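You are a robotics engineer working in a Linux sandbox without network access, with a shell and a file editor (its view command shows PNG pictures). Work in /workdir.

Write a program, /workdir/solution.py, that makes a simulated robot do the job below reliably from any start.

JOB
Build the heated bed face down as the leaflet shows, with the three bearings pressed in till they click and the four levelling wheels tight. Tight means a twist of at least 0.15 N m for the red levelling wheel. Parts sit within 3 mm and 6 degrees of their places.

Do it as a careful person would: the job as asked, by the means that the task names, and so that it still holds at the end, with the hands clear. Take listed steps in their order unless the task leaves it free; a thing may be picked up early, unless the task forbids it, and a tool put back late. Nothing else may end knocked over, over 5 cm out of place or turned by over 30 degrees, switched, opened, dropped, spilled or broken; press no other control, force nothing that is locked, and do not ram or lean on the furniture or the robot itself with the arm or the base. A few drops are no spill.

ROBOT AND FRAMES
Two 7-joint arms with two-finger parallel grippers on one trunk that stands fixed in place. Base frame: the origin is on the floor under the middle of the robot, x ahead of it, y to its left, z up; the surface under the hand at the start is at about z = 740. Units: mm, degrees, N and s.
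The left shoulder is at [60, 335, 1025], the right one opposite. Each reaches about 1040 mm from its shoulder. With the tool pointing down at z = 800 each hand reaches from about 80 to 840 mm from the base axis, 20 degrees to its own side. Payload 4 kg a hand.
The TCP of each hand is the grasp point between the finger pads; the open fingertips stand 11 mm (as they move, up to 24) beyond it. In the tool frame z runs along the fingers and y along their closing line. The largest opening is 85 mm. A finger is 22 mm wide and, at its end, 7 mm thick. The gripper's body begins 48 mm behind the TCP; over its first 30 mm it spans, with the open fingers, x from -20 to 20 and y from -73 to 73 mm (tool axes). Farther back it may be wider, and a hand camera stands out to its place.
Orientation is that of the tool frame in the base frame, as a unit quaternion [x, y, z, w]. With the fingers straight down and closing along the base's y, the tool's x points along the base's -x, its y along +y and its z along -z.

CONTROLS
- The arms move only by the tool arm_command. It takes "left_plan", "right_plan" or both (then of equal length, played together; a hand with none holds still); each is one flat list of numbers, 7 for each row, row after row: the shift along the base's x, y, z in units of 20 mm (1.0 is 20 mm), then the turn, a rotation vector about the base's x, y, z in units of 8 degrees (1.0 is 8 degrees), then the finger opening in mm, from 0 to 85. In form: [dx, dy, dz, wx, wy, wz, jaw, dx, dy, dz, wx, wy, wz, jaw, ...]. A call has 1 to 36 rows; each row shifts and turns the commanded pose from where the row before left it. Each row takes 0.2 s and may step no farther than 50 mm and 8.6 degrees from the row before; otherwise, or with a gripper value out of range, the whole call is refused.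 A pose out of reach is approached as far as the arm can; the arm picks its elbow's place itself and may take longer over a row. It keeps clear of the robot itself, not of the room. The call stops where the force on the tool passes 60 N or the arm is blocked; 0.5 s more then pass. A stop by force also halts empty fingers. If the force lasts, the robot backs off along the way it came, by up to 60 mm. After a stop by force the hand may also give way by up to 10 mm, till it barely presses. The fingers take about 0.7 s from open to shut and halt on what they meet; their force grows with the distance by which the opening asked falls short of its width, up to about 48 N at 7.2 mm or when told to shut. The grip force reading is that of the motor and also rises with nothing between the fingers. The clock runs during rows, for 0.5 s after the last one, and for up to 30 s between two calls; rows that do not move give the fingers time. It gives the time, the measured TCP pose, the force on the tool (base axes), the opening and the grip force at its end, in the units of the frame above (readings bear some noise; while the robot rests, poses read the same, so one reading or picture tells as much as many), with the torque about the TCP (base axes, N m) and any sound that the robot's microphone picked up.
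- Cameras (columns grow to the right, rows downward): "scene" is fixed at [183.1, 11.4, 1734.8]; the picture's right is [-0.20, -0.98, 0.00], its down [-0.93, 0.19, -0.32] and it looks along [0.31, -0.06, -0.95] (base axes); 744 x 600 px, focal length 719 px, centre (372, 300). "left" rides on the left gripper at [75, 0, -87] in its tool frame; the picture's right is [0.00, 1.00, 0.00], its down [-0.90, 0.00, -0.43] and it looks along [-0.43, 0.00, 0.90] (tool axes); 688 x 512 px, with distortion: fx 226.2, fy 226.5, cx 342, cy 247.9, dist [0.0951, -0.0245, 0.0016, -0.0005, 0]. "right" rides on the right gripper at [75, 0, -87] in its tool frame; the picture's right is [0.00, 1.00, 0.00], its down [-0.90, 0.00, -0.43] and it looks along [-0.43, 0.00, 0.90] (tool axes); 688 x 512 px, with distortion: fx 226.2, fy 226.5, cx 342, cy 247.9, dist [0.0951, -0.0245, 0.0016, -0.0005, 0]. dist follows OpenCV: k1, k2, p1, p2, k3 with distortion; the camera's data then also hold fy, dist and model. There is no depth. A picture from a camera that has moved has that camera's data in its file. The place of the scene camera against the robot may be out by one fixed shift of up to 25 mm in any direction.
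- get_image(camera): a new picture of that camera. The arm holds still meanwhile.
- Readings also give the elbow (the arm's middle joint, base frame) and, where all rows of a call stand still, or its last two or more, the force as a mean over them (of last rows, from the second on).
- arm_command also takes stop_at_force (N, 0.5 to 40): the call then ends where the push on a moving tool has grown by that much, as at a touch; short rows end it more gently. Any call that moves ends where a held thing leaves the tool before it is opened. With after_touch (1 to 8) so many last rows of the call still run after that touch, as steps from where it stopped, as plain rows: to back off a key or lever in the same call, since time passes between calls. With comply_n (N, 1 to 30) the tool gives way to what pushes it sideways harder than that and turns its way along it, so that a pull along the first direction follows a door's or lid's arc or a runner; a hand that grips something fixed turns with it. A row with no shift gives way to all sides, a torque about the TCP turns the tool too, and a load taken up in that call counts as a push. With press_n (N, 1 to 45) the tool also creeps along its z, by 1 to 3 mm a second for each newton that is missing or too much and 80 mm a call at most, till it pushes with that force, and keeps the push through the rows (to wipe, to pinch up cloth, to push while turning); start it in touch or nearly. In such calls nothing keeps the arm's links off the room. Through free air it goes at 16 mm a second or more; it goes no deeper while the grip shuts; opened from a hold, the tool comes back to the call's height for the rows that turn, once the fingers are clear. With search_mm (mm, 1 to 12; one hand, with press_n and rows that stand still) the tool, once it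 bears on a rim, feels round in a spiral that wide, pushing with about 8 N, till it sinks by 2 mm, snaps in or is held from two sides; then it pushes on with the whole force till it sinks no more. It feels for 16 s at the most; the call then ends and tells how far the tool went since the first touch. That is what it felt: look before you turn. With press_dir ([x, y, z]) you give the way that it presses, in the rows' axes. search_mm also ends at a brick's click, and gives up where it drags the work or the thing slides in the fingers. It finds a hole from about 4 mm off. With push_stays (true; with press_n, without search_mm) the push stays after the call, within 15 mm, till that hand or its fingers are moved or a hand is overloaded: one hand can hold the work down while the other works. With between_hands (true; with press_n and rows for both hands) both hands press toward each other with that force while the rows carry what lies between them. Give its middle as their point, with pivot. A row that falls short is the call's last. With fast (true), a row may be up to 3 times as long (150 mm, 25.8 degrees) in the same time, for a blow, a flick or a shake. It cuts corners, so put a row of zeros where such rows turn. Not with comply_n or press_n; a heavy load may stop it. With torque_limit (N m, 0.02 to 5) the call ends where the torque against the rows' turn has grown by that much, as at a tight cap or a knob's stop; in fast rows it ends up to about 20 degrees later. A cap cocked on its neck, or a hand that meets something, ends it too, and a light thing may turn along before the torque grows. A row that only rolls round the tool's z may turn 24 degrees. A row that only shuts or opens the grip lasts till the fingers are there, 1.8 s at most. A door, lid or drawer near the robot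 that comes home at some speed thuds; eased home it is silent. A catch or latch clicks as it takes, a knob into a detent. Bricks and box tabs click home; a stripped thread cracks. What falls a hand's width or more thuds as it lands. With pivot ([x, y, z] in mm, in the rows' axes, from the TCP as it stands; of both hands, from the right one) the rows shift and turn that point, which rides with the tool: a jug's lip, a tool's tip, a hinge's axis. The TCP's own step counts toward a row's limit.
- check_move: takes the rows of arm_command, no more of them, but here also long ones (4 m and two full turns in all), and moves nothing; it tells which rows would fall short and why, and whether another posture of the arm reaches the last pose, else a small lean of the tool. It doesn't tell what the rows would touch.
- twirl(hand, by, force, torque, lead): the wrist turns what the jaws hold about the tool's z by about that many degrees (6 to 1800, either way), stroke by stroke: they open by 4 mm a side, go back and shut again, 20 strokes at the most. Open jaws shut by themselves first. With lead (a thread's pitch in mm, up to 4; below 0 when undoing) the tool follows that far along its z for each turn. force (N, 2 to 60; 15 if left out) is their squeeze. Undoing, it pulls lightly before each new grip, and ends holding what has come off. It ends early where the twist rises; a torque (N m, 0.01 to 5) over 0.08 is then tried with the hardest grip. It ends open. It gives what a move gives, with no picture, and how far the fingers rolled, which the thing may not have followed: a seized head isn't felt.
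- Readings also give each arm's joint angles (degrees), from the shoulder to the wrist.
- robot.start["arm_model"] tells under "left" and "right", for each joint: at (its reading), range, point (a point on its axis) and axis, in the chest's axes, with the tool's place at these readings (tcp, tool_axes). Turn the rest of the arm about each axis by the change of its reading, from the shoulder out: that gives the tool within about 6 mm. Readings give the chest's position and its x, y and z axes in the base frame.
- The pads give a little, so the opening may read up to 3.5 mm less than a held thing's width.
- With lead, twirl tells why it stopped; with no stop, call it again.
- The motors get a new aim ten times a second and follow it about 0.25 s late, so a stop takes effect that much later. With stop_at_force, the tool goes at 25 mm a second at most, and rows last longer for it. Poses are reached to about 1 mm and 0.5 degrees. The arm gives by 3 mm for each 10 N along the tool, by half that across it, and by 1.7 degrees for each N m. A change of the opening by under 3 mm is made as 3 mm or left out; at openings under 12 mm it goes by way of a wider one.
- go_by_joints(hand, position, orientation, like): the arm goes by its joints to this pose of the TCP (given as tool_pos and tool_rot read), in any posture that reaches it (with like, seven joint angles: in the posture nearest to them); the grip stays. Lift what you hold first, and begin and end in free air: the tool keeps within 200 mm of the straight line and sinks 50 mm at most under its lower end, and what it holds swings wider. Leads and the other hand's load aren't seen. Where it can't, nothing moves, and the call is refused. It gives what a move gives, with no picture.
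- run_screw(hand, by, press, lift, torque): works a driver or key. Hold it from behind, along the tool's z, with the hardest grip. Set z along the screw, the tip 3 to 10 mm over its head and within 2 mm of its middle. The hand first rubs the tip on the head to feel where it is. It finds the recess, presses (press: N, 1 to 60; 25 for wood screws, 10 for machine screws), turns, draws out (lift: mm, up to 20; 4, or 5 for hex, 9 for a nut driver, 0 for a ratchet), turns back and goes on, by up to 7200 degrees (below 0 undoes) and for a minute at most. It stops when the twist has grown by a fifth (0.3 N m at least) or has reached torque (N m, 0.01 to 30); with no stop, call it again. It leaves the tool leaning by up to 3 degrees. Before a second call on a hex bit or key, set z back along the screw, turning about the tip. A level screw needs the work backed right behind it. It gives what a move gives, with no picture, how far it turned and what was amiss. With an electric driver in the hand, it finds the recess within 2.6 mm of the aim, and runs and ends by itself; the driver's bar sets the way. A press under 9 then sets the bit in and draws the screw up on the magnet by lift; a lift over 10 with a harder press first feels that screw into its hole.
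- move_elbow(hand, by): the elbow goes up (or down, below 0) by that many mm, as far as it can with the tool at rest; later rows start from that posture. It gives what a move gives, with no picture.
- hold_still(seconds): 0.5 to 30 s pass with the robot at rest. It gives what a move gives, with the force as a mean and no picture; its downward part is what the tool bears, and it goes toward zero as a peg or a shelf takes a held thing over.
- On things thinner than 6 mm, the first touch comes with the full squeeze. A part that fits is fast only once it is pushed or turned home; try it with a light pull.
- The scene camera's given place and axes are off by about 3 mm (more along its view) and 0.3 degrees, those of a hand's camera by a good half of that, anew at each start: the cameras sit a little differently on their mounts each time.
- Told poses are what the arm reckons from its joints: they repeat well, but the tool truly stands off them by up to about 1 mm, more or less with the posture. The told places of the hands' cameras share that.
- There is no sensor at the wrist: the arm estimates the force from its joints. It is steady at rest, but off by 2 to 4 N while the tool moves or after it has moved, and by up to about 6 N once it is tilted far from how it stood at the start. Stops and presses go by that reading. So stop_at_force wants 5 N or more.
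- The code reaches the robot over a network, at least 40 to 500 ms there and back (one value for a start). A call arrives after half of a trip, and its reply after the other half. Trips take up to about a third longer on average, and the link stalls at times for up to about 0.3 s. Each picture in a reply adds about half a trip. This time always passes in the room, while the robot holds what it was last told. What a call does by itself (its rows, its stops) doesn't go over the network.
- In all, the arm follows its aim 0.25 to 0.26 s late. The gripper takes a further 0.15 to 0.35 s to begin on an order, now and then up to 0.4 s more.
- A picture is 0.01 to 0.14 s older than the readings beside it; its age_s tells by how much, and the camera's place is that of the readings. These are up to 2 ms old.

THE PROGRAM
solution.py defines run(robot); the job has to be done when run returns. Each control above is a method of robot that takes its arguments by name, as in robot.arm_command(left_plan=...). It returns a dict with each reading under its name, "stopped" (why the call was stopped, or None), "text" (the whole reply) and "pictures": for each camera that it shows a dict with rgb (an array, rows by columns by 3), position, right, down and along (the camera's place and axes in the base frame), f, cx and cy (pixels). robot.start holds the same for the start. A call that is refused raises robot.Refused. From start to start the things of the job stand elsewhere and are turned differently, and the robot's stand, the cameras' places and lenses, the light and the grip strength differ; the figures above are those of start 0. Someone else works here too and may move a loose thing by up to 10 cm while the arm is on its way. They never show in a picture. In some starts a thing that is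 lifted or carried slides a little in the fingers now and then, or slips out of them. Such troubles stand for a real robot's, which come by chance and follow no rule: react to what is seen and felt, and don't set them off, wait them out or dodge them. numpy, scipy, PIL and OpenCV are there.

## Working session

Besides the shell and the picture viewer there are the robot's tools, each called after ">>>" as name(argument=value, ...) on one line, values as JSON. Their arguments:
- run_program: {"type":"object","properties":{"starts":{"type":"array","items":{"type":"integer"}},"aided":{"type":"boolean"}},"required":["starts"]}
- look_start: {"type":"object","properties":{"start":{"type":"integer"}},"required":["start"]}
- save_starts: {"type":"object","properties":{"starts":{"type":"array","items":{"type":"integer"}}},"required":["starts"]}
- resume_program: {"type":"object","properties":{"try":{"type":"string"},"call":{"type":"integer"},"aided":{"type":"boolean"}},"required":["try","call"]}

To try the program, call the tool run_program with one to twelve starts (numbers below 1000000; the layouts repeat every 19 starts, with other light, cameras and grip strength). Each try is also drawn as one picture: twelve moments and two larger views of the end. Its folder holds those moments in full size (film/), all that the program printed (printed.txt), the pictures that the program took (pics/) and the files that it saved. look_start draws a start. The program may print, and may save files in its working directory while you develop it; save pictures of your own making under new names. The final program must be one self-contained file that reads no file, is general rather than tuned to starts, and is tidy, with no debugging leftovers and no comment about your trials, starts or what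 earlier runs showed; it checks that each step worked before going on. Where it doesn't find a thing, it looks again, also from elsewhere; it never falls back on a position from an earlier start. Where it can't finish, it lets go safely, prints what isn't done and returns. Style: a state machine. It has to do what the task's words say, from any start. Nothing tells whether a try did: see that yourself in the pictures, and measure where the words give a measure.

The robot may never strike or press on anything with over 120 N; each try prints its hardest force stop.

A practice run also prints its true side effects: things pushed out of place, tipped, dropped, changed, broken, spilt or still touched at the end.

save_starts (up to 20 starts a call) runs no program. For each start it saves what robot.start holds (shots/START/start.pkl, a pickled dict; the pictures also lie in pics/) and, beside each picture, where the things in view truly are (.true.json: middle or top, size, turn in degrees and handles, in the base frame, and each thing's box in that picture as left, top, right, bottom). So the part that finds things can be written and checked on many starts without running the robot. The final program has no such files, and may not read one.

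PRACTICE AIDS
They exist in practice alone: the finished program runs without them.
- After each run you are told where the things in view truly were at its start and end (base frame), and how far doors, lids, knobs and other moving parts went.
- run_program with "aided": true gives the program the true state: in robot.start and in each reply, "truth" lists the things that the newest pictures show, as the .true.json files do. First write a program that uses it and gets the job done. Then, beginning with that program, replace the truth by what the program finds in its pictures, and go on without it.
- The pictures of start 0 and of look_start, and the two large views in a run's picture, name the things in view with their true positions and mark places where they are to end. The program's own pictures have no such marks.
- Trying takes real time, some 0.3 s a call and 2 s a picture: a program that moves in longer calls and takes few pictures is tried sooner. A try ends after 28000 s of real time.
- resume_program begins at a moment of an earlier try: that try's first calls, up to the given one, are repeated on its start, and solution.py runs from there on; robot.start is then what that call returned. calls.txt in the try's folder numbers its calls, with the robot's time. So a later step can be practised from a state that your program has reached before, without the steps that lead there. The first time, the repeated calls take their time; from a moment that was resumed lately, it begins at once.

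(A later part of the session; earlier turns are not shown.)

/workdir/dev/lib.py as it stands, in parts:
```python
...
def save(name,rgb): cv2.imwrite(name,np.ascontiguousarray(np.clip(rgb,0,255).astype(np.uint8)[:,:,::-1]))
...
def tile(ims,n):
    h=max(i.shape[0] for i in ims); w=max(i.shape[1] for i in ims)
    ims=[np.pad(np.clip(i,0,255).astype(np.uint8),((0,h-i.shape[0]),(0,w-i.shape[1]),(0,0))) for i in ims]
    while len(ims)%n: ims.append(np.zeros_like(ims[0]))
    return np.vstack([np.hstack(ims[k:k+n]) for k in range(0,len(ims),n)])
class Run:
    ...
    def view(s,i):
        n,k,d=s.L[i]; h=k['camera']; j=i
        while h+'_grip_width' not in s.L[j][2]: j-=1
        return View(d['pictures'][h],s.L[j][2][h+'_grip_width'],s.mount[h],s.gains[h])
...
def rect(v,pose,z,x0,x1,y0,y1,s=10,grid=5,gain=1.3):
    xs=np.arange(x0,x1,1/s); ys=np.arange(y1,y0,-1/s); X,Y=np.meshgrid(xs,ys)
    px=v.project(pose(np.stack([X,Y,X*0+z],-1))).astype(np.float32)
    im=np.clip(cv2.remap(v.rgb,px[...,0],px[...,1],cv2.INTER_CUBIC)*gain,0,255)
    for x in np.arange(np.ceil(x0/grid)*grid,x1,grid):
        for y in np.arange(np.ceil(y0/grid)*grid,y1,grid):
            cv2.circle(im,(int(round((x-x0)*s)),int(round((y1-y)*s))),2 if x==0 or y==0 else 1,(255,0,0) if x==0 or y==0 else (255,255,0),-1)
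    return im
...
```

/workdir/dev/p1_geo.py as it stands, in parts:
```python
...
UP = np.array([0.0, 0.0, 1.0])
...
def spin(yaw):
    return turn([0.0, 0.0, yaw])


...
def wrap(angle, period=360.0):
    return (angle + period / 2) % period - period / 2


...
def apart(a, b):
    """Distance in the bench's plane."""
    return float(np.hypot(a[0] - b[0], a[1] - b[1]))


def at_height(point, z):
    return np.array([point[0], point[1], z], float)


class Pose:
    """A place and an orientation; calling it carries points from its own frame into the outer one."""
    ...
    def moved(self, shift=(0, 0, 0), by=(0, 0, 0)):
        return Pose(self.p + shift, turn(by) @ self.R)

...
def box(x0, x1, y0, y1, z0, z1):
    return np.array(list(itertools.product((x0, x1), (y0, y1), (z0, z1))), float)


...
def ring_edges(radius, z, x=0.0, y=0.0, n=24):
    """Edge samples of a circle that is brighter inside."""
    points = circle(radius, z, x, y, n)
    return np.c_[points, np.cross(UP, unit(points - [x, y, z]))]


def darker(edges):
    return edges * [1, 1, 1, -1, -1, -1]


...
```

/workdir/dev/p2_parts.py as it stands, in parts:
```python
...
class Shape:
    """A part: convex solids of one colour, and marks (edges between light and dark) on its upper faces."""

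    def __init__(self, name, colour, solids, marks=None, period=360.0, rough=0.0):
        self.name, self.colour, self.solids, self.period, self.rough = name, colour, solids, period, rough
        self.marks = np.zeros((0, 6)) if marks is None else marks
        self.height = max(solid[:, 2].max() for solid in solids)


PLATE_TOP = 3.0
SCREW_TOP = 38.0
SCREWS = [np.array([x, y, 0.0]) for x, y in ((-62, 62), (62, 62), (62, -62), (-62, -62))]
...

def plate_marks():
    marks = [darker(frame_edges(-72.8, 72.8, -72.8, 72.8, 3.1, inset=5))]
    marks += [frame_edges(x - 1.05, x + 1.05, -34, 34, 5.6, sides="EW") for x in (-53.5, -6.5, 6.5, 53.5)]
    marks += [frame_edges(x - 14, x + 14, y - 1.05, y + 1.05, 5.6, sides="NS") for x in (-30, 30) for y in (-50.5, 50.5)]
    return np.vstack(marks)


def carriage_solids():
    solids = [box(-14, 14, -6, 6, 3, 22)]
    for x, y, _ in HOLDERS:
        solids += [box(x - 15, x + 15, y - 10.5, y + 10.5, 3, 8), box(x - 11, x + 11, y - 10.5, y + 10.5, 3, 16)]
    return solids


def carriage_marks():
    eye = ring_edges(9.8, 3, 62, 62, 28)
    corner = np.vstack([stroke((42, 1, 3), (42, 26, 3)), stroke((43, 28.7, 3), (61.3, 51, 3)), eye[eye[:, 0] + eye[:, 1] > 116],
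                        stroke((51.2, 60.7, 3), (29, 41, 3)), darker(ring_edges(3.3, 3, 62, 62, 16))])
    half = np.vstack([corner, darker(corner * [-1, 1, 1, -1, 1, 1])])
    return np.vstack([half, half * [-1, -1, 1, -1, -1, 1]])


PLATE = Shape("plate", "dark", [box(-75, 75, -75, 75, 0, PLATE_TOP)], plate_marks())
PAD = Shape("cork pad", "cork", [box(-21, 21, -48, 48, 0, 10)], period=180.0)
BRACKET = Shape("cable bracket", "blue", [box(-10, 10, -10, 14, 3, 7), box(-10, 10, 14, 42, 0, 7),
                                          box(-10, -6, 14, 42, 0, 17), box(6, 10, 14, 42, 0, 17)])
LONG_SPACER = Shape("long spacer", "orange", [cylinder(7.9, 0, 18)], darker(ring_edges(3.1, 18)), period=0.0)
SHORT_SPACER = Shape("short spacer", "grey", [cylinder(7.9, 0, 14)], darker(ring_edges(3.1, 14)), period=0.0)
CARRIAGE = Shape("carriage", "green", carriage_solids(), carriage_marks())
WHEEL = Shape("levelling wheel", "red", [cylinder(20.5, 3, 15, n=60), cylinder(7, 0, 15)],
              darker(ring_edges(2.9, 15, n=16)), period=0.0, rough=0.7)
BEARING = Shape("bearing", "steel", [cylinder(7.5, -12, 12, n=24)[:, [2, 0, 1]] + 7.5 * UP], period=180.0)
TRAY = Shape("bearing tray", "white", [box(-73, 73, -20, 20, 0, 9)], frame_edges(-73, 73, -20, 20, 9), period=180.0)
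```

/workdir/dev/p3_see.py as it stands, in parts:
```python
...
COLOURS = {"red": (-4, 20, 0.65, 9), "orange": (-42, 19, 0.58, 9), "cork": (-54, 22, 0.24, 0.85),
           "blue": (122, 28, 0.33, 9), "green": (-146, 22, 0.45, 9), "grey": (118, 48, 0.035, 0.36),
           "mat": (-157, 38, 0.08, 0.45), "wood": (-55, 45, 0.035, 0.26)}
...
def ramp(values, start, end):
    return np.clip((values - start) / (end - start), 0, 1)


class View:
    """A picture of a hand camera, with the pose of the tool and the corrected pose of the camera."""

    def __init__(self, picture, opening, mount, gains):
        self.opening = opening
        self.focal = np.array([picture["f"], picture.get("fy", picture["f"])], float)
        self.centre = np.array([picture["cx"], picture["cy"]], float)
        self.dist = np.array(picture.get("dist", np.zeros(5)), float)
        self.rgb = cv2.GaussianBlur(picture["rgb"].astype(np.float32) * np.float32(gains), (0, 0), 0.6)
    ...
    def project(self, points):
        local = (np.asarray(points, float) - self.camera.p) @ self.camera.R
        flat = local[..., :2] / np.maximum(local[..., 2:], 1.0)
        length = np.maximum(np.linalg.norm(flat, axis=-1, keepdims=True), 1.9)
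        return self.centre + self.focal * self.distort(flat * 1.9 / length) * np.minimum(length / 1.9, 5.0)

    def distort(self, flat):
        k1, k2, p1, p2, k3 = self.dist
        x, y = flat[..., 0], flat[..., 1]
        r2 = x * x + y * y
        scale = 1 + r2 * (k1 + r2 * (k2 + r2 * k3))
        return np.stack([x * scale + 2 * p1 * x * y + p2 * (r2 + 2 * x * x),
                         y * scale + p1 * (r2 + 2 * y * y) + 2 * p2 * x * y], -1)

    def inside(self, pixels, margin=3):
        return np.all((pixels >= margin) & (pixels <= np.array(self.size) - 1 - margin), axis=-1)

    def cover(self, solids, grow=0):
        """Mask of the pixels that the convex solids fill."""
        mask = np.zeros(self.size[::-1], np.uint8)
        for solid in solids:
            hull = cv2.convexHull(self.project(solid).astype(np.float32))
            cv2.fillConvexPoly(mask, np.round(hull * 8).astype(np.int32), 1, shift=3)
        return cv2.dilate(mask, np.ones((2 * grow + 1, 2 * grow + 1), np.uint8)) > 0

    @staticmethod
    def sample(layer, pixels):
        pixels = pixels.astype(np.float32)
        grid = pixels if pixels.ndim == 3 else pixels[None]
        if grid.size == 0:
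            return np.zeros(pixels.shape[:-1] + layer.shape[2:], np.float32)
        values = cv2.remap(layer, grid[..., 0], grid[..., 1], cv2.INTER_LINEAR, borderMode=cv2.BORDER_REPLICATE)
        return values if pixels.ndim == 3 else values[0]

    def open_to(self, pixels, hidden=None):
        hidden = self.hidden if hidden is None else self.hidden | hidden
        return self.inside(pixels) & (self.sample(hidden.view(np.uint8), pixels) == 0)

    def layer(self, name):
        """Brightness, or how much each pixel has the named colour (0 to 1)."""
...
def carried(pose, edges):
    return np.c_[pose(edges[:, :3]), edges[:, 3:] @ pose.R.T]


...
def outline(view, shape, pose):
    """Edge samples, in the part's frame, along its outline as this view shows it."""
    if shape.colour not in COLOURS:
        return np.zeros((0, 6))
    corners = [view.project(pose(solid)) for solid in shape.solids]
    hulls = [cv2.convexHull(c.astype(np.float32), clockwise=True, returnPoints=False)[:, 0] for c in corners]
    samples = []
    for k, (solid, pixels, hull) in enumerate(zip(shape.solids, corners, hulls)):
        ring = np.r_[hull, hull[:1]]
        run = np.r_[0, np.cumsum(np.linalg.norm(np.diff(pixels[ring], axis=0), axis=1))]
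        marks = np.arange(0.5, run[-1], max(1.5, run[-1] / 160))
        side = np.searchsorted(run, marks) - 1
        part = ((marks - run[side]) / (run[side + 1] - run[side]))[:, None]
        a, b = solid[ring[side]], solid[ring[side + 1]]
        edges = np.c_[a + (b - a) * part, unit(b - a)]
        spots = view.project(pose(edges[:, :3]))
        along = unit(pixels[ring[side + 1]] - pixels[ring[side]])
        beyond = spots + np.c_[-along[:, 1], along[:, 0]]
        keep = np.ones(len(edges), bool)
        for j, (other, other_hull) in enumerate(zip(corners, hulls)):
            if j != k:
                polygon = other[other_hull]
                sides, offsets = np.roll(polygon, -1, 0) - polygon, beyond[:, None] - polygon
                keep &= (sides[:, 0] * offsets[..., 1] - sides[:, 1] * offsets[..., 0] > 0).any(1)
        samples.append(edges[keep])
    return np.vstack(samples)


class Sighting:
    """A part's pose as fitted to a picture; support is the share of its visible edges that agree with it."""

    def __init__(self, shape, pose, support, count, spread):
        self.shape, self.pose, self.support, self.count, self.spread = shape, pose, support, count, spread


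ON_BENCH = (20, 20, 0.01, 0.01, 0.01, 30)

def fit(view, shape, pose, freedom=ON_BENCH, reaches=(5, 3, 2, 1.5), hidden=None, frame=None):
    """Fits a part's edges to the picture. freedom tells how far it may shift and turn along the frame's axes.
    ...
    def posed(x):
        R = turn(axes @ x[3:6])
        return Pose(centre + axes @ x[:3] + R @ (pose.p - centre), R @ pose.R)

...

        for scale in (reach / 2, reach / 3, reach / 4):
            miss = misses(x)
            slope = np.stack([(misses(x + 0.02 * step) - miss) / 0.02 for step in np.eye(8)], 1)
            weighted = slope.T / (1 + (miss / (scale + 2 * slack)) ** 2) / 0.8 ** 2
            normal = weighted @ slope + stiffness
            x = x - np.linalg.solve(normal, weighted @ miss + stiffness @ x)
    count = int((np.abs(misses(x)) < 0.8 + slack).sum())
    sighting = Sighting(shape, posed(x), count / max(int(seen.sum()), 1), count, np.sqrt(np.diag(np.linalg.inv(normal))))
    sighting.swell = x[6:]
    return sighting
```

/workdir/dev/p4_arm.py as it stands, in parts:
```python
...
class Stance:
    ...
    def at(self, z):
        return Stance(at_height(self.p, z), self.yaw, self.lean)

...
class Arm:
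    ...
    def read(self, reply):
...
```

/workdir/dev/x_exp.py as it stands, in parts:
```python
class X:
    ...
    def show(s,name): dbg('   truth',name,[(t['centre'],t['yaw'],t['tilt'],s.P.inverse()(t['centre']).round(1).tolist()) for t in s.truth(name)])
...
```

View /workdir/tmp/a.png

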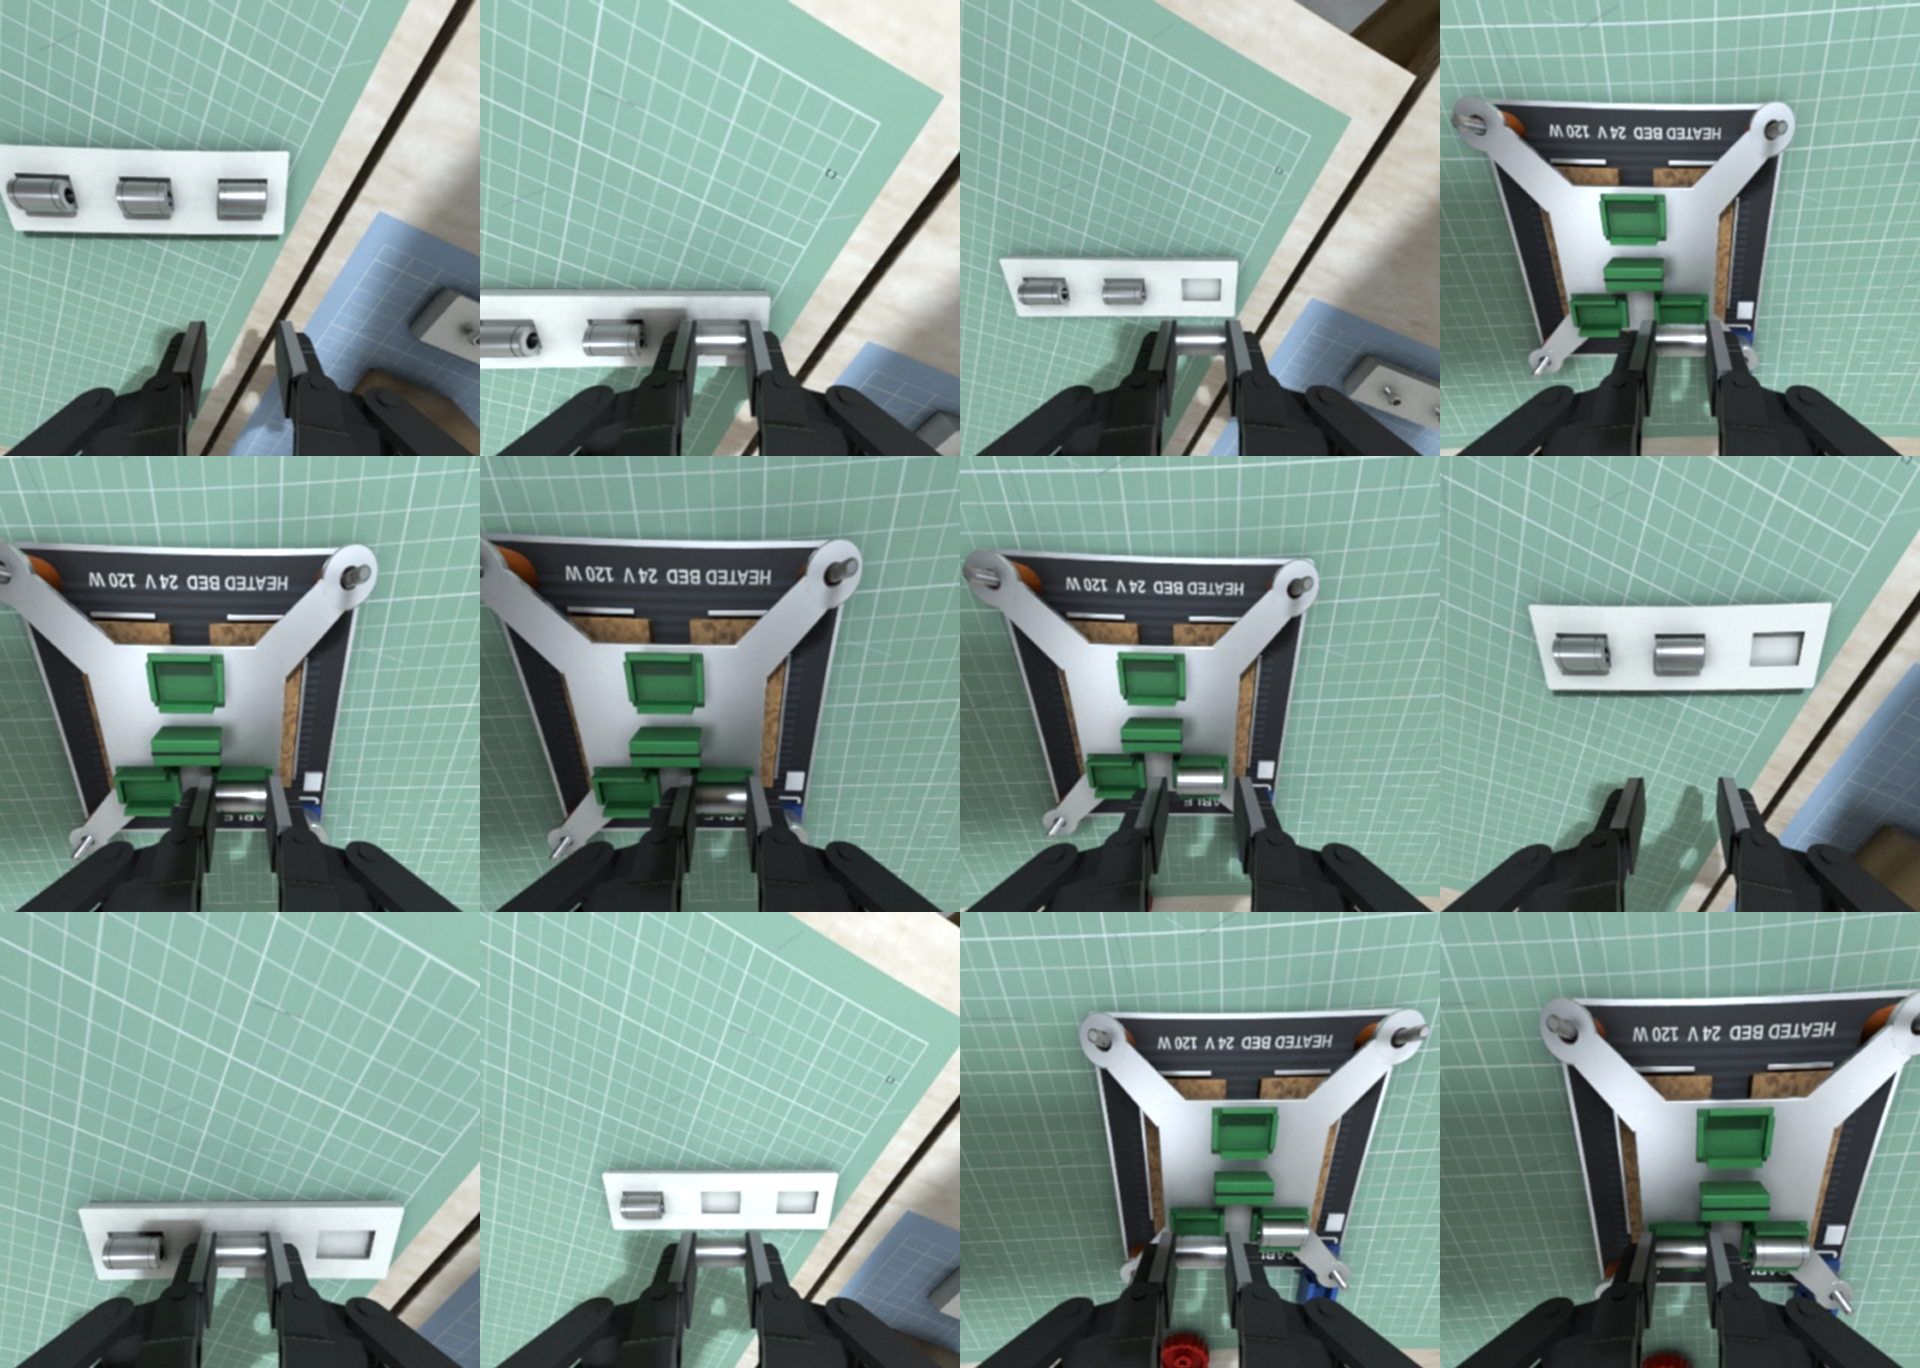

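```bash
cd /workdir/dev; python3 - <<'E'
s=open('p3_see.py').read()
s=s.replace('''    def inside(self, pixels, margin=3):''','''    def ground(self, pixels, z):
        """The points at height z that the pixels show."""
        target = (np.asarray(pixels, float) - self.centre) / self.focal
        flat = target
        for _ in range(12):
            flat = flat + 0.8 * (target - self.distort(flat))
        rays = np.concatenate([flat, np.ones_like(flat[..., :1])], -1) @ self.camera.R.T
        return self.camera.p + rays * (z - self.camera.p[2]) / np.minimum(rays[..., 2:], -1e-3)

    def inside(self, pixels, margin=3):''')
s=s.replace('''    def cover(self, solids, grow=0):
        """Mask of the pixels that the convex solids fill."""
        mask = np.zeros(self.size[::-1], np.uint8)
        for solid in solids:
            hull = cv2.convexHull(self.project(solid).astype(np.float32))
            cv2.fillConvexPoly(mask, np.round(hull * 8).astype(np.int32), 1, shift=3)
        return cv2.dilate(mask, np.ones((2 * grow + 1, 2 * grow + 1), np.uint8)) > 0
''','''    def cover(self, solids, grow=0):
        """Mask of the pixels that the convex solids fill."""
        return grown(filled([self.project(solid) for solid in solids], self.size[::-1]), grow)
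''')
s=s.replace('''class View:''','''def filled(point_sets, shape):
    """Mask of the convex hulls of sets of points (column, row)."""
    mask = np.zeros(shape, np.uint8)
    for points in point_sets:
        cv2.fillConvexPoly(mask, np.round(cv2.convexHull(points.astype(np.float32)) * 8).astype(np.int32), 1, shift=3)
    return mask > 0


def grown(mask, by):
    return cv2.dilate(mask.view(np.uint8), cv2.getStructuringElement(cv2.MORPH_ELLIPSE, (2 * by + 1, 2 * by + 1))) > 0


def shrunk(mask, by):
    return ~grown(~mask, by)


def centroid(mask):
    rows, columns = np.nonzero(mask)
    return np.array([columns.mean(), rows.mean()]) if len(rows) else np.zeros(2)


class View:''')
s=s.replace('''    sighting = Sighting(shape, posed(x), count / max(int(seen.sum()), 1), count, np.sqrt(np.diag(np.linalg.inv(normal))))
    sighting.swell = x[6:]
    return sighting
''','''    return Sighting(shape, posed(x), count / max(int(seen.sum()), 1), count, np.sqrt(np.diag(np.linalg.inv(normal))))
''')
s+='''

def colour_match(view, shape, pose, hidden):
    """How well the part's colour fills its outline and stops there (0 to 1), and how much of it is in sight."""
    corners = [view.project(pose(solid)) for solid in shape.solids]
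    low = np.floor(np.vstack(corners).min(0)).astype(int) - 8
    size = np.ceil(np.vstack(corners).max(0)).astype(int) + 8 - low
    if size.max() > 600:
        return 0.0, 0.0
    pixels = np.stack(np.meshgrid(np.arange(size[0]), np.arange(size[1])), -1) + low
    colour, seen = view.sample(view.layer(shape.colour), pixels), view.open_to(pixels, hidden)
    body = filled([c - low for c in corners], size[::-1])
    core, halo = shrunk(body, 1) & seen, grown(body, 5) & ~grown(body, 2) & seen
    if core.sum() < 10 or halo.sum() < 10:
        return 0.0, 0.0
    return float(colour[core].mean() - colour[halo].mean()), float(seen[body].mean())


def guess_by_colour(view, shape, rests, hidden):
    """Poses that explain the blobs of the part's colour; rests are the ways that it may lie, at the origin."""
    blobs = (view.layer(shape.colour) > 0.5) & ~view.hidden & ~hidden
    count, labels, boxes, centres = cv2.connectedComponentsWithStats(shrunk(grown(blobs, shape.gaps), shape.gaps).view(np.uint8))
    guesses = []
    for k in range(1, count):
        if boxes[k, 4] < 25 or not on_bench(view.ground(centres[k], BENCH + shape.height / 2)):
            continue
        low = np.maximum(boxes[k, :2] - boxes[k, 2:4].max() // 2, 0)
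        high = boxes[k, :2] + boxes[k, 2:4] + boxes[k, 2:4].max() // 2
        window = np.s_[low[1]:high[1], low[0]:high[0]]
        blob, free = (labels[window] == k) & blobs[window], ~view.hidden[window] & ~hidden[window]
        middle, trials = centroid(blob), []
        for rest in rests:
            inner = rest(np.vstack(shape.solids).mean(0))
            pose = rest.moved(view.ground(middle + low, inner[2]) - inner)
            body = filled([view.project(pose(solid)) - low for solid in shape.solids], blob.shape) & free
            if 0.3 < blob.sum() / max(body.sum(), 1) < 2.2:
                pose = pose.moved(view.ground(middle + low, inner[2]) - view.ground(centroid(body) + low, inner[2]))
                body = filled([view.project(pose(solid)) - low for solid in shape.solids], blob.shape) & free
                trials.append(((body & blob).sum() / (body | blob).sum(), pose))
        trials.sort(key=lambda trial: -trial[0])
        guesses += [pose for overlap, pose in trials[:2] if overlap > 0.4]
    return guesses


def guess_by_marks(view, shape, near, radius, yaws, hidden, z):
    """The poses, with the origin at height z, at which the part's marks best match a top view of the bench."""
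    step, extent = 2.0, int(np.linalg.norm(shape.marks[:, :2], axis=1).max() / 2.0) + 2
    n = int(radius / step) + extent
    x, y = np.meshgrid(np.arange(-n, n + 1) * step + near[0], np.arange(-n, n + 1) * step + near[1])
    pixels = view.project(np.stack([x, y, np.full_like(x, z + shape.marks[:, 2].mean())], -1))
    top = cv2.GaussianBlur(np.log(view.sample(view.layer("light"), pixels) + 10), (0, 0), 0.7)
    slopes = np.stack(np.gradient(top)[::-1])
    slopes = slopes / np.sqrt((slopes ** 2).sum(0) + 0.05 ** 2) * view.open_to(pixels, hidden)
    trials = []
    for yaw in yaws:
        edges = carried(Pose([0, 0, 0], spin(yaw)), shape.marks)
        cells = np.round(edges[:, :2] / step).astype(int) + extent
        score = 0.0
        for slope, normal in zip(slopes, (-edges[:, 4], edges[:, 3])):
            kernel = np.zeros((2 * extent + 1, 2 * extent + 1), np.float32)
            np.add.at(kernel, (cells[:, 1], cells[:, 0]), normal)
            score = score + cv2.filter2D(slope.astype(np.float32), -1, kernel, borderType=cv2.BORDER_CONSTANT)
        row, column = np.array(np.unravel_index(score[extent:-extent, extent:-extent].argmax(), (2 * (n - extent) + 1,) * 2)) + extent
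        trials.append((score[row, column], Pose([x[row, column], y[row, column], z], spin(yaw))))
    trials.sort(key=lambda trial: -trial[0])
    return [pose for _, pose in trials[:4]]
'''
open('p3_see.py','w').write(s)
s=open('p2_parts.py').read()
s=s.replace('''period=360.0, rough=0.0):
        self.name, self.colour, self.solids, self.period, self.rough = name, colour, solids, period, rough''','''period=360.0, rough=0.0, gaps=1):
        self.name, self.colour, self.solids, self.period, self.rough = name, colour, solids, period, rough
        self.gaps = gaps''')
s=s.replace('carriage_solids(), carriage_marks())','carriage_solids(), carriage_marks(), gaps=12)').replace('0, 10)], period=180.0)','0, 10)], period=180.0, gaps=2)')
s=s.replace('PLATE_TOP = 3.0','''BENCH = 740.0
BENCH_AREA = np.array([[300.0, -540.0], [920.0, 540.0]])
PLATE_TOP = 3.0''')
s=s.replace('def plate_marks():','''def on_bench(point):
    return bool(np.all((point[:2] > BENCH_AREA[0]) & (point[:2] < BENCH_AREA[1])))


def plate_marks():''')
open('p2_parts.py','w').write(s)
E
cat > t2.py <<'E'
from lib import *
import time
RUNS=sorted(glob.glob('/workdir/runs/01[45]_start*'),key=lambda p:int(p.split('start')[1]))
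KEY={PAD:'cork pad',BRACKET:'cable bracket',LONG_SPACER:'long spacer',SHORT_SPACER:'short spacer',CARRIAGE:'bed carriage',WHEEL:'levelling wheel',PLATE:'bed plate'}
def truths(r,shape):
    T={}
    for i in (0,2,4,6,8):
        for t in r.L[i][2].get('truth',[]):
            if KEY[shape] in t['name']: T[tuple(t['centre'])]=t
    out=[]
    for t in T.values():
        P=Pose(at_height(t['centre'],740),spin(t['yaw']))
        out.append(P*Pose([0,-16,0]) if shape is BRACKET else P)
    return out
if __name__=='__main__':
  stats={s:[] for s in KEY}
  for p in RUNS:
    r=Run(p); V=[r.view(i) for i in r.pics]; t0=time.time()
    for shape in KEY:
        if shape is PLATE: continue
        T=truths(r,shape); got=np.zeros(len(T),int)
        rests=[Pose([0,0,BENCH],spin(y)) for y in np.arange(0,max(shape.period,1),10)]
        for k,v in enumerate(V):
            none=np.zeros_like(v.hidden)
            for g in guess_by_colour(v,shape,rests,none):
                f=fit(v,shape,g); m,vis=colour_match(v,shape,f.pose,none)
                d=[apart(f.pose.p,t.p) for t in T]; j=int(np.argmin(d)); dy=wrap(f.pose.yaw-T[j].yaw,shape.period) if shape.period else 0
                ok=d[j]<10 and abs(dy)<10; got[j]+=ok
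                stats[shape].append((ok,f.support,m,vis,d[j],dy,int(p.split('start')[1]),k,*f.pose.p[:2]))
        if (got==0).any(): print(p,shape.name,'missed',[T[j].p for j in np.where(got==0)[0]])
    print(p,round(time.time()-t0,1),flush=True)
  for s,a in stats.items():
    if not a: continue
    a=np.array(a); g=a[a[:,0]>0]; b=a[a[:,0]==0]
    print(s.name,len(g),len(b)); print(' good pct',np.percentile(g[:,1],[0,5,50]),np.percentile(g[:,2],[0,5,50]),'err',np.percentile(g[:,4],[50,95,100]),np.percentile(abs(g[:,5]),[50,95,100]))
    if len(b): print(b[np.argsort(-b[:,1]*b[:,2])][:6,1:])
E
python3 t2.py
```

```text
/workdir/runs/014_start19 1.3
/workdir/runs/014_start20 1.3
/workdir/runs/014_start21 1.2
/workdir/runs/014_start22 1.2
/workdir/runs/014_start23 1.2
/workdir/runs/014_start24 1.3
/workdir/runs/014_start25 1.2
/workdir/runs/014_start26 1.2
/workdir/runs/014_start27 1.2
/workdir/runs/014_start28 1.1
/workdir/runs/015_start29 1.4
/workdir/runs/015_start30 1.2
/workdir/runs/015_start31 1.2
/workdir/runs/015_start32 1.2
/workdir/runs/015_start33 1.3
/workdir/runs/015_start34 1.1
/workdir/runs/015_start35 1.1
/workdir/runs/015_start36 1.1
/workdir/runs/015_start37 1.1
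cork pad 244 114
 good pct [0.42 0.76 0.94] [0.83 0.91 0.96] err [2.3  5.19 9.63] [0.24 0.67 2.31]
[[   1.      0.99    0.41   10.64   -0.49   33.      3.    834.98 -339.86]
 [   1.      0.99    0.41   10.63   -0.49   33.      3.    834.97 -339.86]
 [   1.      0.97    0.56   13.03   -0.3    33.      1.    837.96 -341.01]
 [   0.98    0.97    0.56   13.03   -0.31   33.      1.    837.97 -341.01]
 [   0.96    0.93    0.82   10.88    0.58   32.      3.    743.37 -253.15]
 [   0.96    0.93    0.82   10.89    0.58   32.      3.    743.37 -253.15]]
cable bracket 70 22
 good pct [0.72 0.73 0.87] [0.86 0.88 0.95] err [2.01 4.43 6.27] [0.48 1.39 3.94]
[[   0.91    0.99    1.     33.92  179.72   37.      0.    437.61 -227.27]
 [   0.92    0.97    0.99   31.14 -179.26   31.      0.    630.11  -35.7 ]
 [   0.88    0.99    1.     32.9   178.48   24.      2.    546.86 -202.04]
 [   0.88    0.96    1.     32.86  179.54   20.      0.    474.18 -175.95]
 [   0.9     0.91    1.     31.28 -179.53   26.      2.    757.54   80.3 ]
 [   0.74    0.98    1.     30.22  179.64   36.      0.    420.85 -158.22]]
long spacer 159 0
 good pct [0.84 0.91 1.  ] [0.67 0.73 0.82] err [2.18 5.64 8.1 ] [0. 0. 0.]
short spacer 45 94
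 good pct [0.46 0.65 0.78] [0.47 0.63 0.73] err [1.97 5.   6.75] [0. 0. 0.]
[[   0.81    0.87    0.26  477.55    0.     22.      1.    304.    165.83]
 [   0.69    0.9     0.19  158.68    0.     30.      1.    302.06  163.88]
 [   0.69    0.85    0.25   84.78    0.     34.      1.    303.    164.23]
 [   0.7     0.75    0.48  610.77    0.     31.      0.    921.13 -374.22]
 [   0.62    0.83    0.25  156.28    0.     25.      1.    303.14  166.97]
 [   0.53    0.8     0.85  488.85    0.     23.      1.    731.15  518.29]]
carriage 119 10
 good pct [0.18 0.24 0.76] [0.59 0.73 0.84] err [2.02 6.22 9.84] [0.33 6.75 7.87]
[[  0.77   0.81   1.    10.09   0.46  32.     0.   718.28 309.01]
 [  0.54   0.85   1.    10.33   0.25  36.     0.   681.98 249.05]
 [  0.25   0.75   0.7    1.79 -11.45  22.     0.   663.67 307.66]
 [  0.21   0.71   0.61   8.16 133.16  27.     1.   636.74 368.16]
 [  0.19   0.54   0.52  14.46 -10.77  29.     2.   683.95 253.64]
 [  0.17   0.52   0.5   16.53 -21.12  29.     2.   685.06 251.88]]
levelling wheel 205 2
 good pct [0.49 0.82 0.97] [0.83 0.86 0.92] err [2.11 5.61 9.7 ] [0. 0. 0.]
[[   0.95    0.92    0.16   10.51    0.     33.      1.    513.15 -260.29]
 [   0.98    0.85    1.     10.65    0.     32.      1.    598.36 -158.96]]
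```

```bash
cd /workdir/dev; grep -n "see\|pick" ../runs/008_start17/dbg.txt | cut -c1-150; python3 - <<'E'
from t2 import *
ims=[]
for p in RUNS[::2]:
    r=Run(p); V=[r.view(i) for i in r.pics]; T=truths(r,BRACKET)[0]
    v=min([v for v in V if v.open_to(v.project(T.p)[None])[0]],key=lambda v:np.linalg.norm(v.camera.p-T.p))
    ims.append(rect(v,T,7,-20,20,-20,52,s=4,grid=1000,gain=1.3))
r=Run('/workdir/runs/008_start17'); r.mount={'left':np.array([-0.72,1.1,-0.7,0.04,-0.16,-0.01]),'right':np.array([-0.96,0.63,3.1,-0.24,-0.09,0.11])}
T=Pose([421,-144,740],spin(-178))*Pose([0,-16,0]); P=Pose([576.82,24.97,740],spin(-92.14))*Pose(SCREWS[0])
for i in r.pics:
    v=r.view(i)
    for Q in (T,P):
        if np.linalg.norm(v.camera.p-Q.p)<215 and colour_match(v,BRACKET,Q,v.hidden)[0]>0.4 and len(ims)<30: ims.append(rect(v,Q,7,-20,20,-20,52,s=4,grid=1000,gain=1.5))
save('/workdir/tmp/a.png',tile(ims,10))
E
```

```text
1:see #3 cork pad [ 646.76 -116.2   740.  ] -116.43485586978942 0.95
2:pick #6 w 42.0 39.5 F [-0.6  0.2  0.6] held [ 0.29  0.01 25.61] [-0.05 -0.21 25.61] 0.96
10:see #20 cork pad [ 733.25 -287.46  740.  ] -78.50406187871644 0.90625
11:pick #23 w 42.0 38.8 F [-0.3  1.9  1.6] held [ 0.2   0.93 25.79] [ 0.4  -0.33 25.79] 0.8951612903225806
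19:see #37 cable bracket [ 420.24 -129.29  740.  ] -178.2440803843542 0.9516129032258065
20:pick #40 w 19.9 39.8 F [-0.7  0.2  0.6] held [26.34  0.7  28.7 ] [26.46 -0.16 28.7 ] 0.8571428571428571
32:see #54 long spacer [396. -12. 740.] 0.0 0.0
33:pick #57 w 14.1 39.8 F [-1.2  0.7  0.9] held [ 0.1  -0.99 31.65] [-0.82 -0.02 31.65] 0.8888888888888888
41:see #68 long spacer [430.49  24.9  740.  ] -4.2221715992209023e-07 1.0
42:pick #71 w 13.7 39.8 F [-1.   1.3  0. ] held [ 0.15 -0.51 32.21] [-0.07 -0.23 32.21] 0.9423076923076923
50:see #86 long spacer [424.67 248.35 740.  ] -2.088393753600746e-06 1.0
51:pick #89 w 13.7 39.8 F [-1.8 -1.7  3.8] held [ 0.08 -0.06 30.88] [-0.52 -0.06 30.88] 0.6538461538461539
67:see #113 short spacer [375.93 189.76 740.  ] -2.260498707510938e-06 0.8888888888888888
68:pick #116 w 13.1 25.1 F [-0.7 -1.8 -0.1] held [ 0.08 -0.38 28.78] [-0.27 -0.08 28.78] 0.6470588235294118
78:see #130 carriage [676.44 239.53 740.  ] -69.8068321440996 0.878748370273794
79:pick #133 w 27.9 39.1 F [-1.8 -0.3  0.4] held [-0.18  0.32 29.43] [-0.35  0.04 29.43] 0.6698113207547169
```

View /workdir/tmp/a.png

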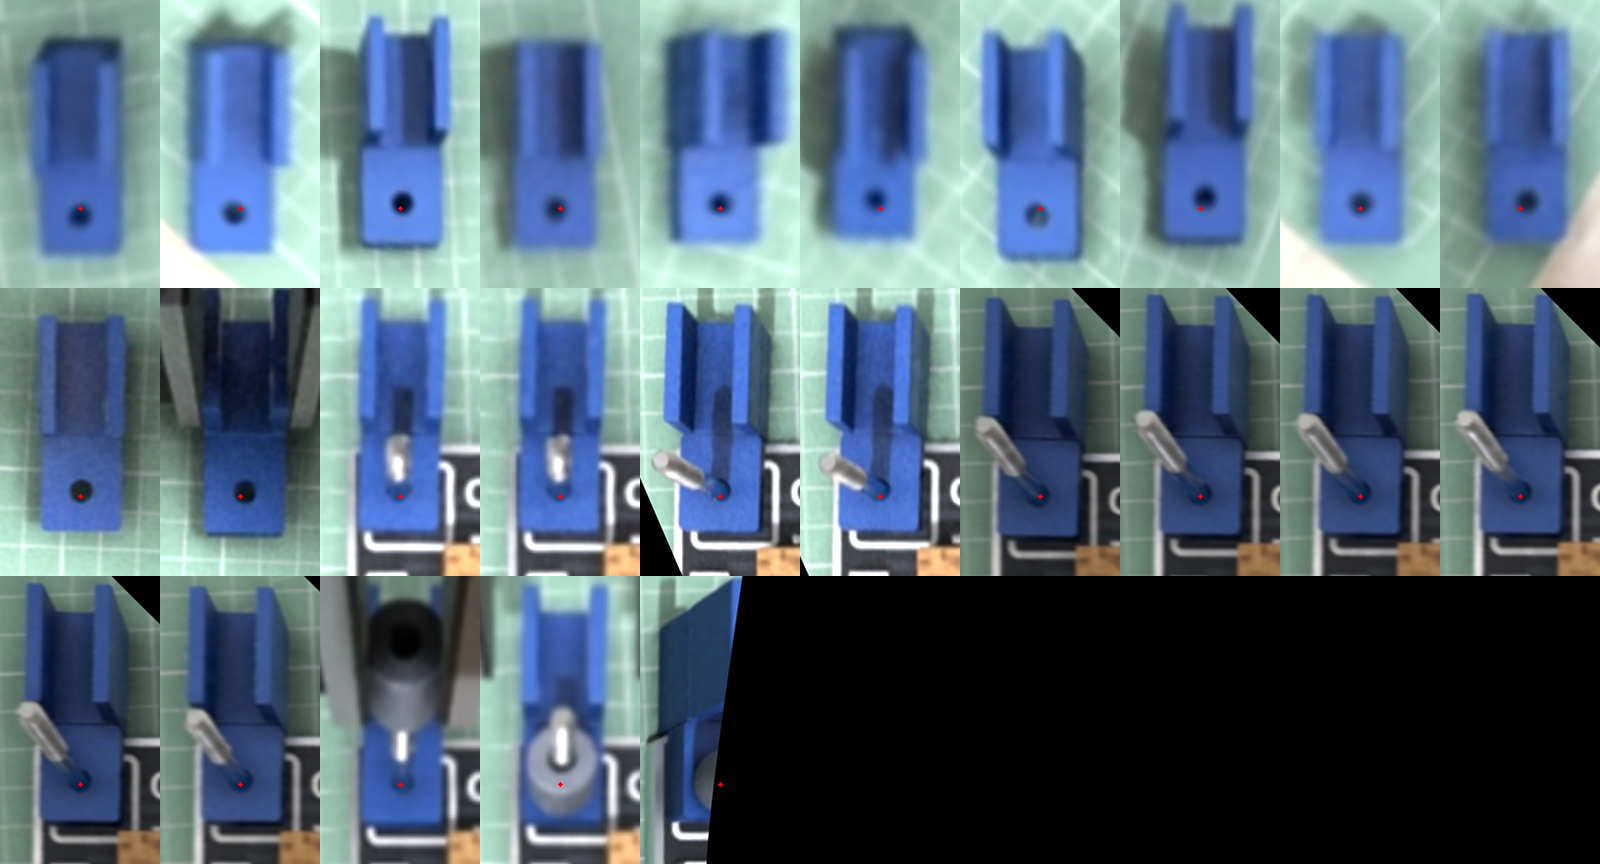

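```bash
cd /workdir/dev; python3 - <<'E'
s=open('p2_parts.py').read()
s=s.replace('''    """A part: convex solids of one colour, and marks (edges between light and dark) on its upper faces."""

    def __init__(self, name, colour, solids, marks=None, period=360.0, rough=0.0, gaps=1):
        self.name, self.colour, self.solids, self.period, self.rough = name, colour, solids, period, rough
        self.gaps = gaps
''','''    """A part as the cameras know it.

    solids: its convex pieces of one colour; marks: edges between light and dark on its upper faces;
    period: the turn after which it looks the same; rough: how ragged its outline is; gaps: how many
    pixels may lie between its patches of colour; clue: a light and a dark spot that tell its ends apart.
    """

    def __init__(self, name, colour, solids, marks=None, period=360.0, rough=0.0, gaps=1, clue=None):
        self.name, self.colour, self.solids, self.period = name, colour, solids, period
        self.rough, self.gaps, self.clue = rough, gaps, clue
''')
s=s.replace('PLATE = Shape("plate", "dark", [box(-75, 75, -75, 75, 0, PLATE_TOP)], plate_marks())','PLATE = Shape("plate", None, [box(-75, 75, -75, 75, 0, PLATE_TOP)], plate_marks(), clue=[(-66, 37, 3), (66, -37, 3)])')
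s=s.replace('box(6, 10, 14, 42, 0, 17)])','box(6, 10, 14, 42, 0, 17)],\n                darker(ring_edges(2.9, 7, n=16)), clue=[(0, 8, 7), (0, 0, 7)])')
s=s.replace('Shape("bearing tray", "white",','Shape("bearing tray", None,')
open('p2_parts.py','w').write(s)
s=open('p3_see.py').read()
s=s.replace('''    """A part's pose as fitted to a picture; support is the share of its visible edges that agree with it."""

    def __init__(self, shape, pose, support, count, spread):
        self.shape, self.pose, self.support, self.count, self.spread = shape, pose, support, count, spread
''','''    """A part's pose as fitted to a picture; support is the share of its visible edges that agree with it."""

    def __init__(self, view, pose, support, count, spread):
        self.pose, self.support, self.count, self.spread = pose, support, count, spread
        self.distance = float(np.linalg.norm(pose.p - view.camera.p))
        self.merit = support
''').replace('return Sighting(shape, posed(x)','return Sighting(view, posed(x)')
s=s.replace('for overlap, pose in trials[:2]','for overlap, pose in trials[:4]')
s+='''

def share_in_sight(view, shape, pose, hidden=None):
    corners = pose(np.vstack(shape.solids))
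    return float(view.open_to(view.project(np.vstack([corners, (corners + corners.mean(0)) / 2])), hidden).mean())


def judged(view, shape, guess, hidden, freedom=ON_BENCH):
    """Fits a guess, and weighs it by its edges, its colour and the spots that tell its ends apart."""
    sighting = fit(view, shape, guess, freedom, (6, 4, 2.5, 1.5), hidden)
    if shape.colour:
        match, shown = colour_match(view, shape, sighting.pose, hidden)
        sighting.merit *= ramp(match, 0.2, 0.8) * ramp(shown, 0.45, 0.8)
    else:
        sighting.merit *= ramp(sighting.count / len(shape.marks), 0.1, 0.4)
    if shape.clue:
        spots = view.project(sighting.pose(shape.clue))
        light, dark = view.sample(view.layer("light"), spots) + 5
        sighting.merit *= ramp(light / dark, 1.0, 1.4) if view.open_to(spots, hidden).all() else 0.6
    return sighting


def search(view, shape, hidden, near, radius, rests=None):
    """Sightings of the shape within a radius of a place, the best first, one for each spot."""
    if shape.colour:
        rests = rests or [Pose([0, 0, BENCH], spin(yaw)) for yaw in np.arange(0, max(shape.period, 1), 7.5)]
        guesses = guess_by_colour(view, shape, rests, hidden)
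    else:
        guesses = guess_by_marks(view, shape, near, radius, np.arange(0, 180, 3.0), hidden, BENCH)
        guesses += [pose.moved(by=180 * UP) for pose in guesses if shape.period > 180]
    kept = []
    for sighting in sorted((judged(view, shape, guess, hidden) for guess in guesses if apart(guess.p, near) < 1.5 * radius),
                           key=lambda sighting: -sighting.merit):
        if sighting.merit > 0.35 and all(apart(shape.middle(sighting.pose), shape.middle(other.pose)) > 14 for other in kept):
            kept.append(sighting)
    return kept


def vote(views, shape, near, radius):
    """Poses of the shape that the views agree on, the surest first, each as the nearest camera saw it."""
    found = [search(view, shape, view.hidden, near, radius) for view in views]
    ranked = []
    for sighting in sorted(itertools.chain(*found), key=lambda sighting: sighting.distance / sighting.merit):
        middle = shape.middle(sighting.pose)
        if all(apart(middle, shape.middle(pose)) > 22 for _, pose in ranked):
            score = 0.0
            for view, others in zip(views, found):
                merits = [other.merit for other in others if apart(middle, shape.middle(other.pose)) < 22]
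                plain = share_in_sight(view, shape, sighting.pose) > 0.95 and np.linalg.norm(middle - view.camera.p) < 450
                score += max(merits, default=-0.4 * plain)
            ranked.append((score, sighting.pose))
    return [(score, pose) for score, pose in sorted(ranked, key=lambda entry: -entry[0]) if score > 0.3]
'''
s=s.replace('if shape.colour not in COLOURS:','if not shape.colour:')
open('p3_see.py','w').write(s)
s=open('p2_parts.py').read()
s=s.replace('''        self.height = max(solid[:, 2].max() for solid in solids)
''','''        self.low, self.high = np.vstack(solids).min(0), np.vstack(solids).max(0)
        self.height = self.high[2]

    def middle(self, pose):
        return pose((self.low + self.high) / 2)
''').replace('[[300.0, -540.0]','[[315.0, -540.0]')
open('p2_parts.py','w').write(s)
E
cat > t3.py <<'E'
from t2 import *
KEY[TRAY]='linear bearing'
N={PLATE:1,TRAY:1,PAD:2,BRACKET:1,LONG_SPACER:3,SHORT_SPACER:1,CARRIAGE:1,WHEEL:4}
for p in RUNS:
    r=Run(p); V=[r.view(i) for i in r.pics]; t0=time.time(); line=[]
    for shape,n in N.items():
        T=truths(r,shape)
        if shape is TRAY: T=[sorted(T,key=lambda t:t.p[1])[1]]
        R=vote(V,shape,(620,0),320 if not shape.colour else 600)
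        e=[];a=[]
        for sc,P in R[:n]:
            j=int(np.argmin([apart(P.p,t.p) for t in T])); e.append(apart(P.p,T[j].p)); a.append(abs(wrap(P.yaw-T[j].yaw,shape.period)) if shape.period else 0)
        line.append('%s %s%.1f/%.1f e%.0f a%.0f'%(shape.name.split()[-1][:4],'MISSING ' if len(R)<n else '',R[:n][-1][0] if R else 0,R[n][0] if len(R)>n else 0,max(e,default=99),max(a,default=99)))
    print(p[-2:],' | '.join(line),round(time.time()-t0,1),flush=True)
E
python3 t3.py
```

```text
19 plat 3.4/0.0 e3 a0 | tray 2.0/0.8 e2 a0 | pad 2.6/0.0 e1 a1 | brac 3.6/0.0 e2 a0 | spac 0.9/0.0 e2 a0 | spac 1.3/0.0 e2 a0 | carr 2.5/0.0 e2 a0 | whee 0.9/0.0 e2 a0 8.9
20 plat 2.7/0.0 e2 a0 | tray 2.0/0.8 e1 a0 | pad 2.5/0.0 e1 a1 | brac 2.3/0.0 e1 a1 | spac 1.0/0.0 e1 a0 | spac 1.1/0.0 e2 a0 | carr 3.0/0.0 e1 a1 | whee 0.9/0.0 e2 a0 8.7
21 plat 3.5/0.0 e2 a0 | tray 4.0/0.9 e4 a0 | pad 2.8/0.0 e2 a1 | brac 1.8/0.0 e2 a1 | spac 1.0/0.0 e3 a0 | spac 1.3/0.0 e1 a0 | carr 3.3/0.0 e1 a0 | whee 1.0/0.0 e2 a0 8.7
22 plat 2.8/0.0 e2 a0 | tray 1.2/1.0 e368 a1 | pad 3.7/0.0 e6 a0 | brac 1.6/0.0 e2 a0 | spac 2.0/0.0 e4 a0 | spac 1.5/0.0 e3 a0 | carr 2.0/0.0 e2 a0 | whee 1.9/0.0 e6 a0 8.3
23 plat 3.4/0.0 e1 a0 | tray 2.0/0.8 e3 a0 | pad 1.9/0.0 e2 a0 | brac 3.5/0.0 e1 a0 | spac 0.9/0.0 e2 a0 | spac 3.0/0.5 e2 a0 | carr 3.3/0.0 e1 a0 | whee 1.0/0.0 e3 a0 8.6
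24 plat 3.5/0.0 e3 a0 | tray 4.0/1.4 e3 a0 | pad 1.3/0.0 e5 a0 | brac 2.8/0.0 e4 a1 | spac 3.9/0.0 e3 a0 | spac 1.5/0.0 e3 a0 | carr 3.0/0.0 e2 a0 | whee 1.0/0.0 e4 a0 8.4
25 plat 3.4/0.0 e2 a0 | tray 2.0/0.8 e1 a0 | pad 2.9/0.0 e2 a1 | brac 0.9/0.0 e1 a2 | spac 1.0/0.0 e3 a0 | spac 1.3/0.0 e1 a0 | carr 3.2/0.0 e1 a0 | whee 1.8/0.0 e4 a0 8.3
26 plat 3.9/0.0 e1 a0 | tray 1.0/0.8 e1 a0 | pad 2.9/0.0 e2 a1 | brac 2.4/0.0 e1 a0 | spac 1.9/0.0 e2 a0 | spac 3.0/0.0 e2 a0 | carr 2.6/0.0 e1 a0 | whee 1.0/0.0 e1 a0 8.5
27 plat 3.8/0.0 e1 a0 | tray 2.0/0.8 e2 a1 | pad 1.8/0.0 e2 a0 | brac 2.5/0.0 e1 a0 | spac 2.7/0.0 e4 a0 | spac 0.8/0.0 e1 a0 | carr 1.0/0.0 e2 a0 | whee 1.9/0.0 e3 a0 8.5
28 plat 3.8/0.0 e2 a0 | tray 2.0/1.7 e1 a1 | pad 2.9/0.0 e2 a0 | brac 1.0/0.0 e1 a0 | spac 1.0/0.0 e3 a0 | spac 1.3/0.0 e2 a0 | carr 2.4/0.0 e1 a0 | whee 1.8/0.0 e3 a0 8.2
29 plat 3.8/0.0 e1 a0 | tray 1.0/0.8 e2 a0 | pad 2.6/0.0 e2 a0 | brac 2.3/0.0 e2 a0 | spac 2.0/0.0 e2 a0 | spac 2.3/0.0 e2 a0 | carr 2.5/0.0 e1 a0 | whee 1.9/0.0 e2 a0 9.4
30 plat 3.8/0.0 e2 a0 | tray 1.7/1.0 e555 a88 | pad 2.7/0.0 e1 a0 | brac 1.0/0.0 e2 a0 | spac 0.9/0.0 e2 a0 | spac 1.3/0.0 e3 a0 | carr 2.4/0.0 e2 a0 | whee 1.0/0.0 e2 a0 9.5
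31 plat 3.8/0.0 e3 a1 | tray 1.7/1.2 e202 a13 | pad 1.9/0.0 e2 a0 | brac 3.7/0.0 e2 a1 | spac 2.0/0.0 e2 a0 | spac 1.3/0.4 e1 a0 | carr 0.4/0.0 e1 a0 | whee 1.8/0.0 e2 a0 9.2
32 plat 3.4/0.0 e4 a0 | tray 2.0/1.7 e3 a0 | pad 3.8/0.0 e4 a0 | brac 0.9/0.0 e2 a0 | spac 2.0/0.0 e6 a0 | spac 0.8/0.0 e4 a0 | carr 2.3/0.0 e3 a0 | whee 1.9/0.0 e7 a0 8.9
33 plat 3.1/0.0 e3 a0 | tray 3.0/0.6 e3 a0 | pad 1.6/0.0 e4 a1 | brac 1.7/0.0 e3 a0 | spac 2.9/0.0 e3 a0 | spac 2.8/0.0 e3 a0 | carr 3.0/0.0 e2 a0 | whee 1.0/0.0 e3 a0 9.2
34 plat 3.8/0.0 e2 a0 | tray 1.1/1.1 e318 a1 | pad 2.3/0.0 e3 a0 | brac 1.7/0.0 e2 a0 | spac 1.9/0.0 e3 a0 | spac 0.9/0.0 e2 a0 | carr 1.7/0.0 e1 a0 | whee 1.0/0.0 e2 a0 9.1
35 plat 3.4/0.0 e1 a0 | tray 3.0/0.8 e2 a0 | pad 1.9/0.0 e1 a0 | brac 0.9/0.0 e1 a0 | spac 2.0/0.0 e4 a0 | spac 1.6/0.0 e0 a0 | carr 3.4/0.0 e2 a0 | whee 1.0/0.0 e2 a0 9.1
36 plat 3.3/0.0 e2 a1 | tray 2.3/2.0 e451 a23 | pad 2.7/0.0 e4 a1 | brac 1.7/0.0 e2 a0 | spac 0.9/0.0 e5 a0 | spac 0.8/0.0 e1 a0 | carr 2.4/0.0 e1 a0 | whee 1.8/0.0 e3 a0 8.8
37 plat 3.8/0.0 e3 a0 | tray 2.0/0.8 e3 a0 | pad 2.8/0.0 e2 a0 | brac 0.9/0.0 e2 a0 | spac 1.0/0.0 e3 a0 | spac 2.9/0.0 e2 a0 | carr 2.3/0.0 e1 a0 | whee 1.9/0.0 e3 a0 8.5
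```

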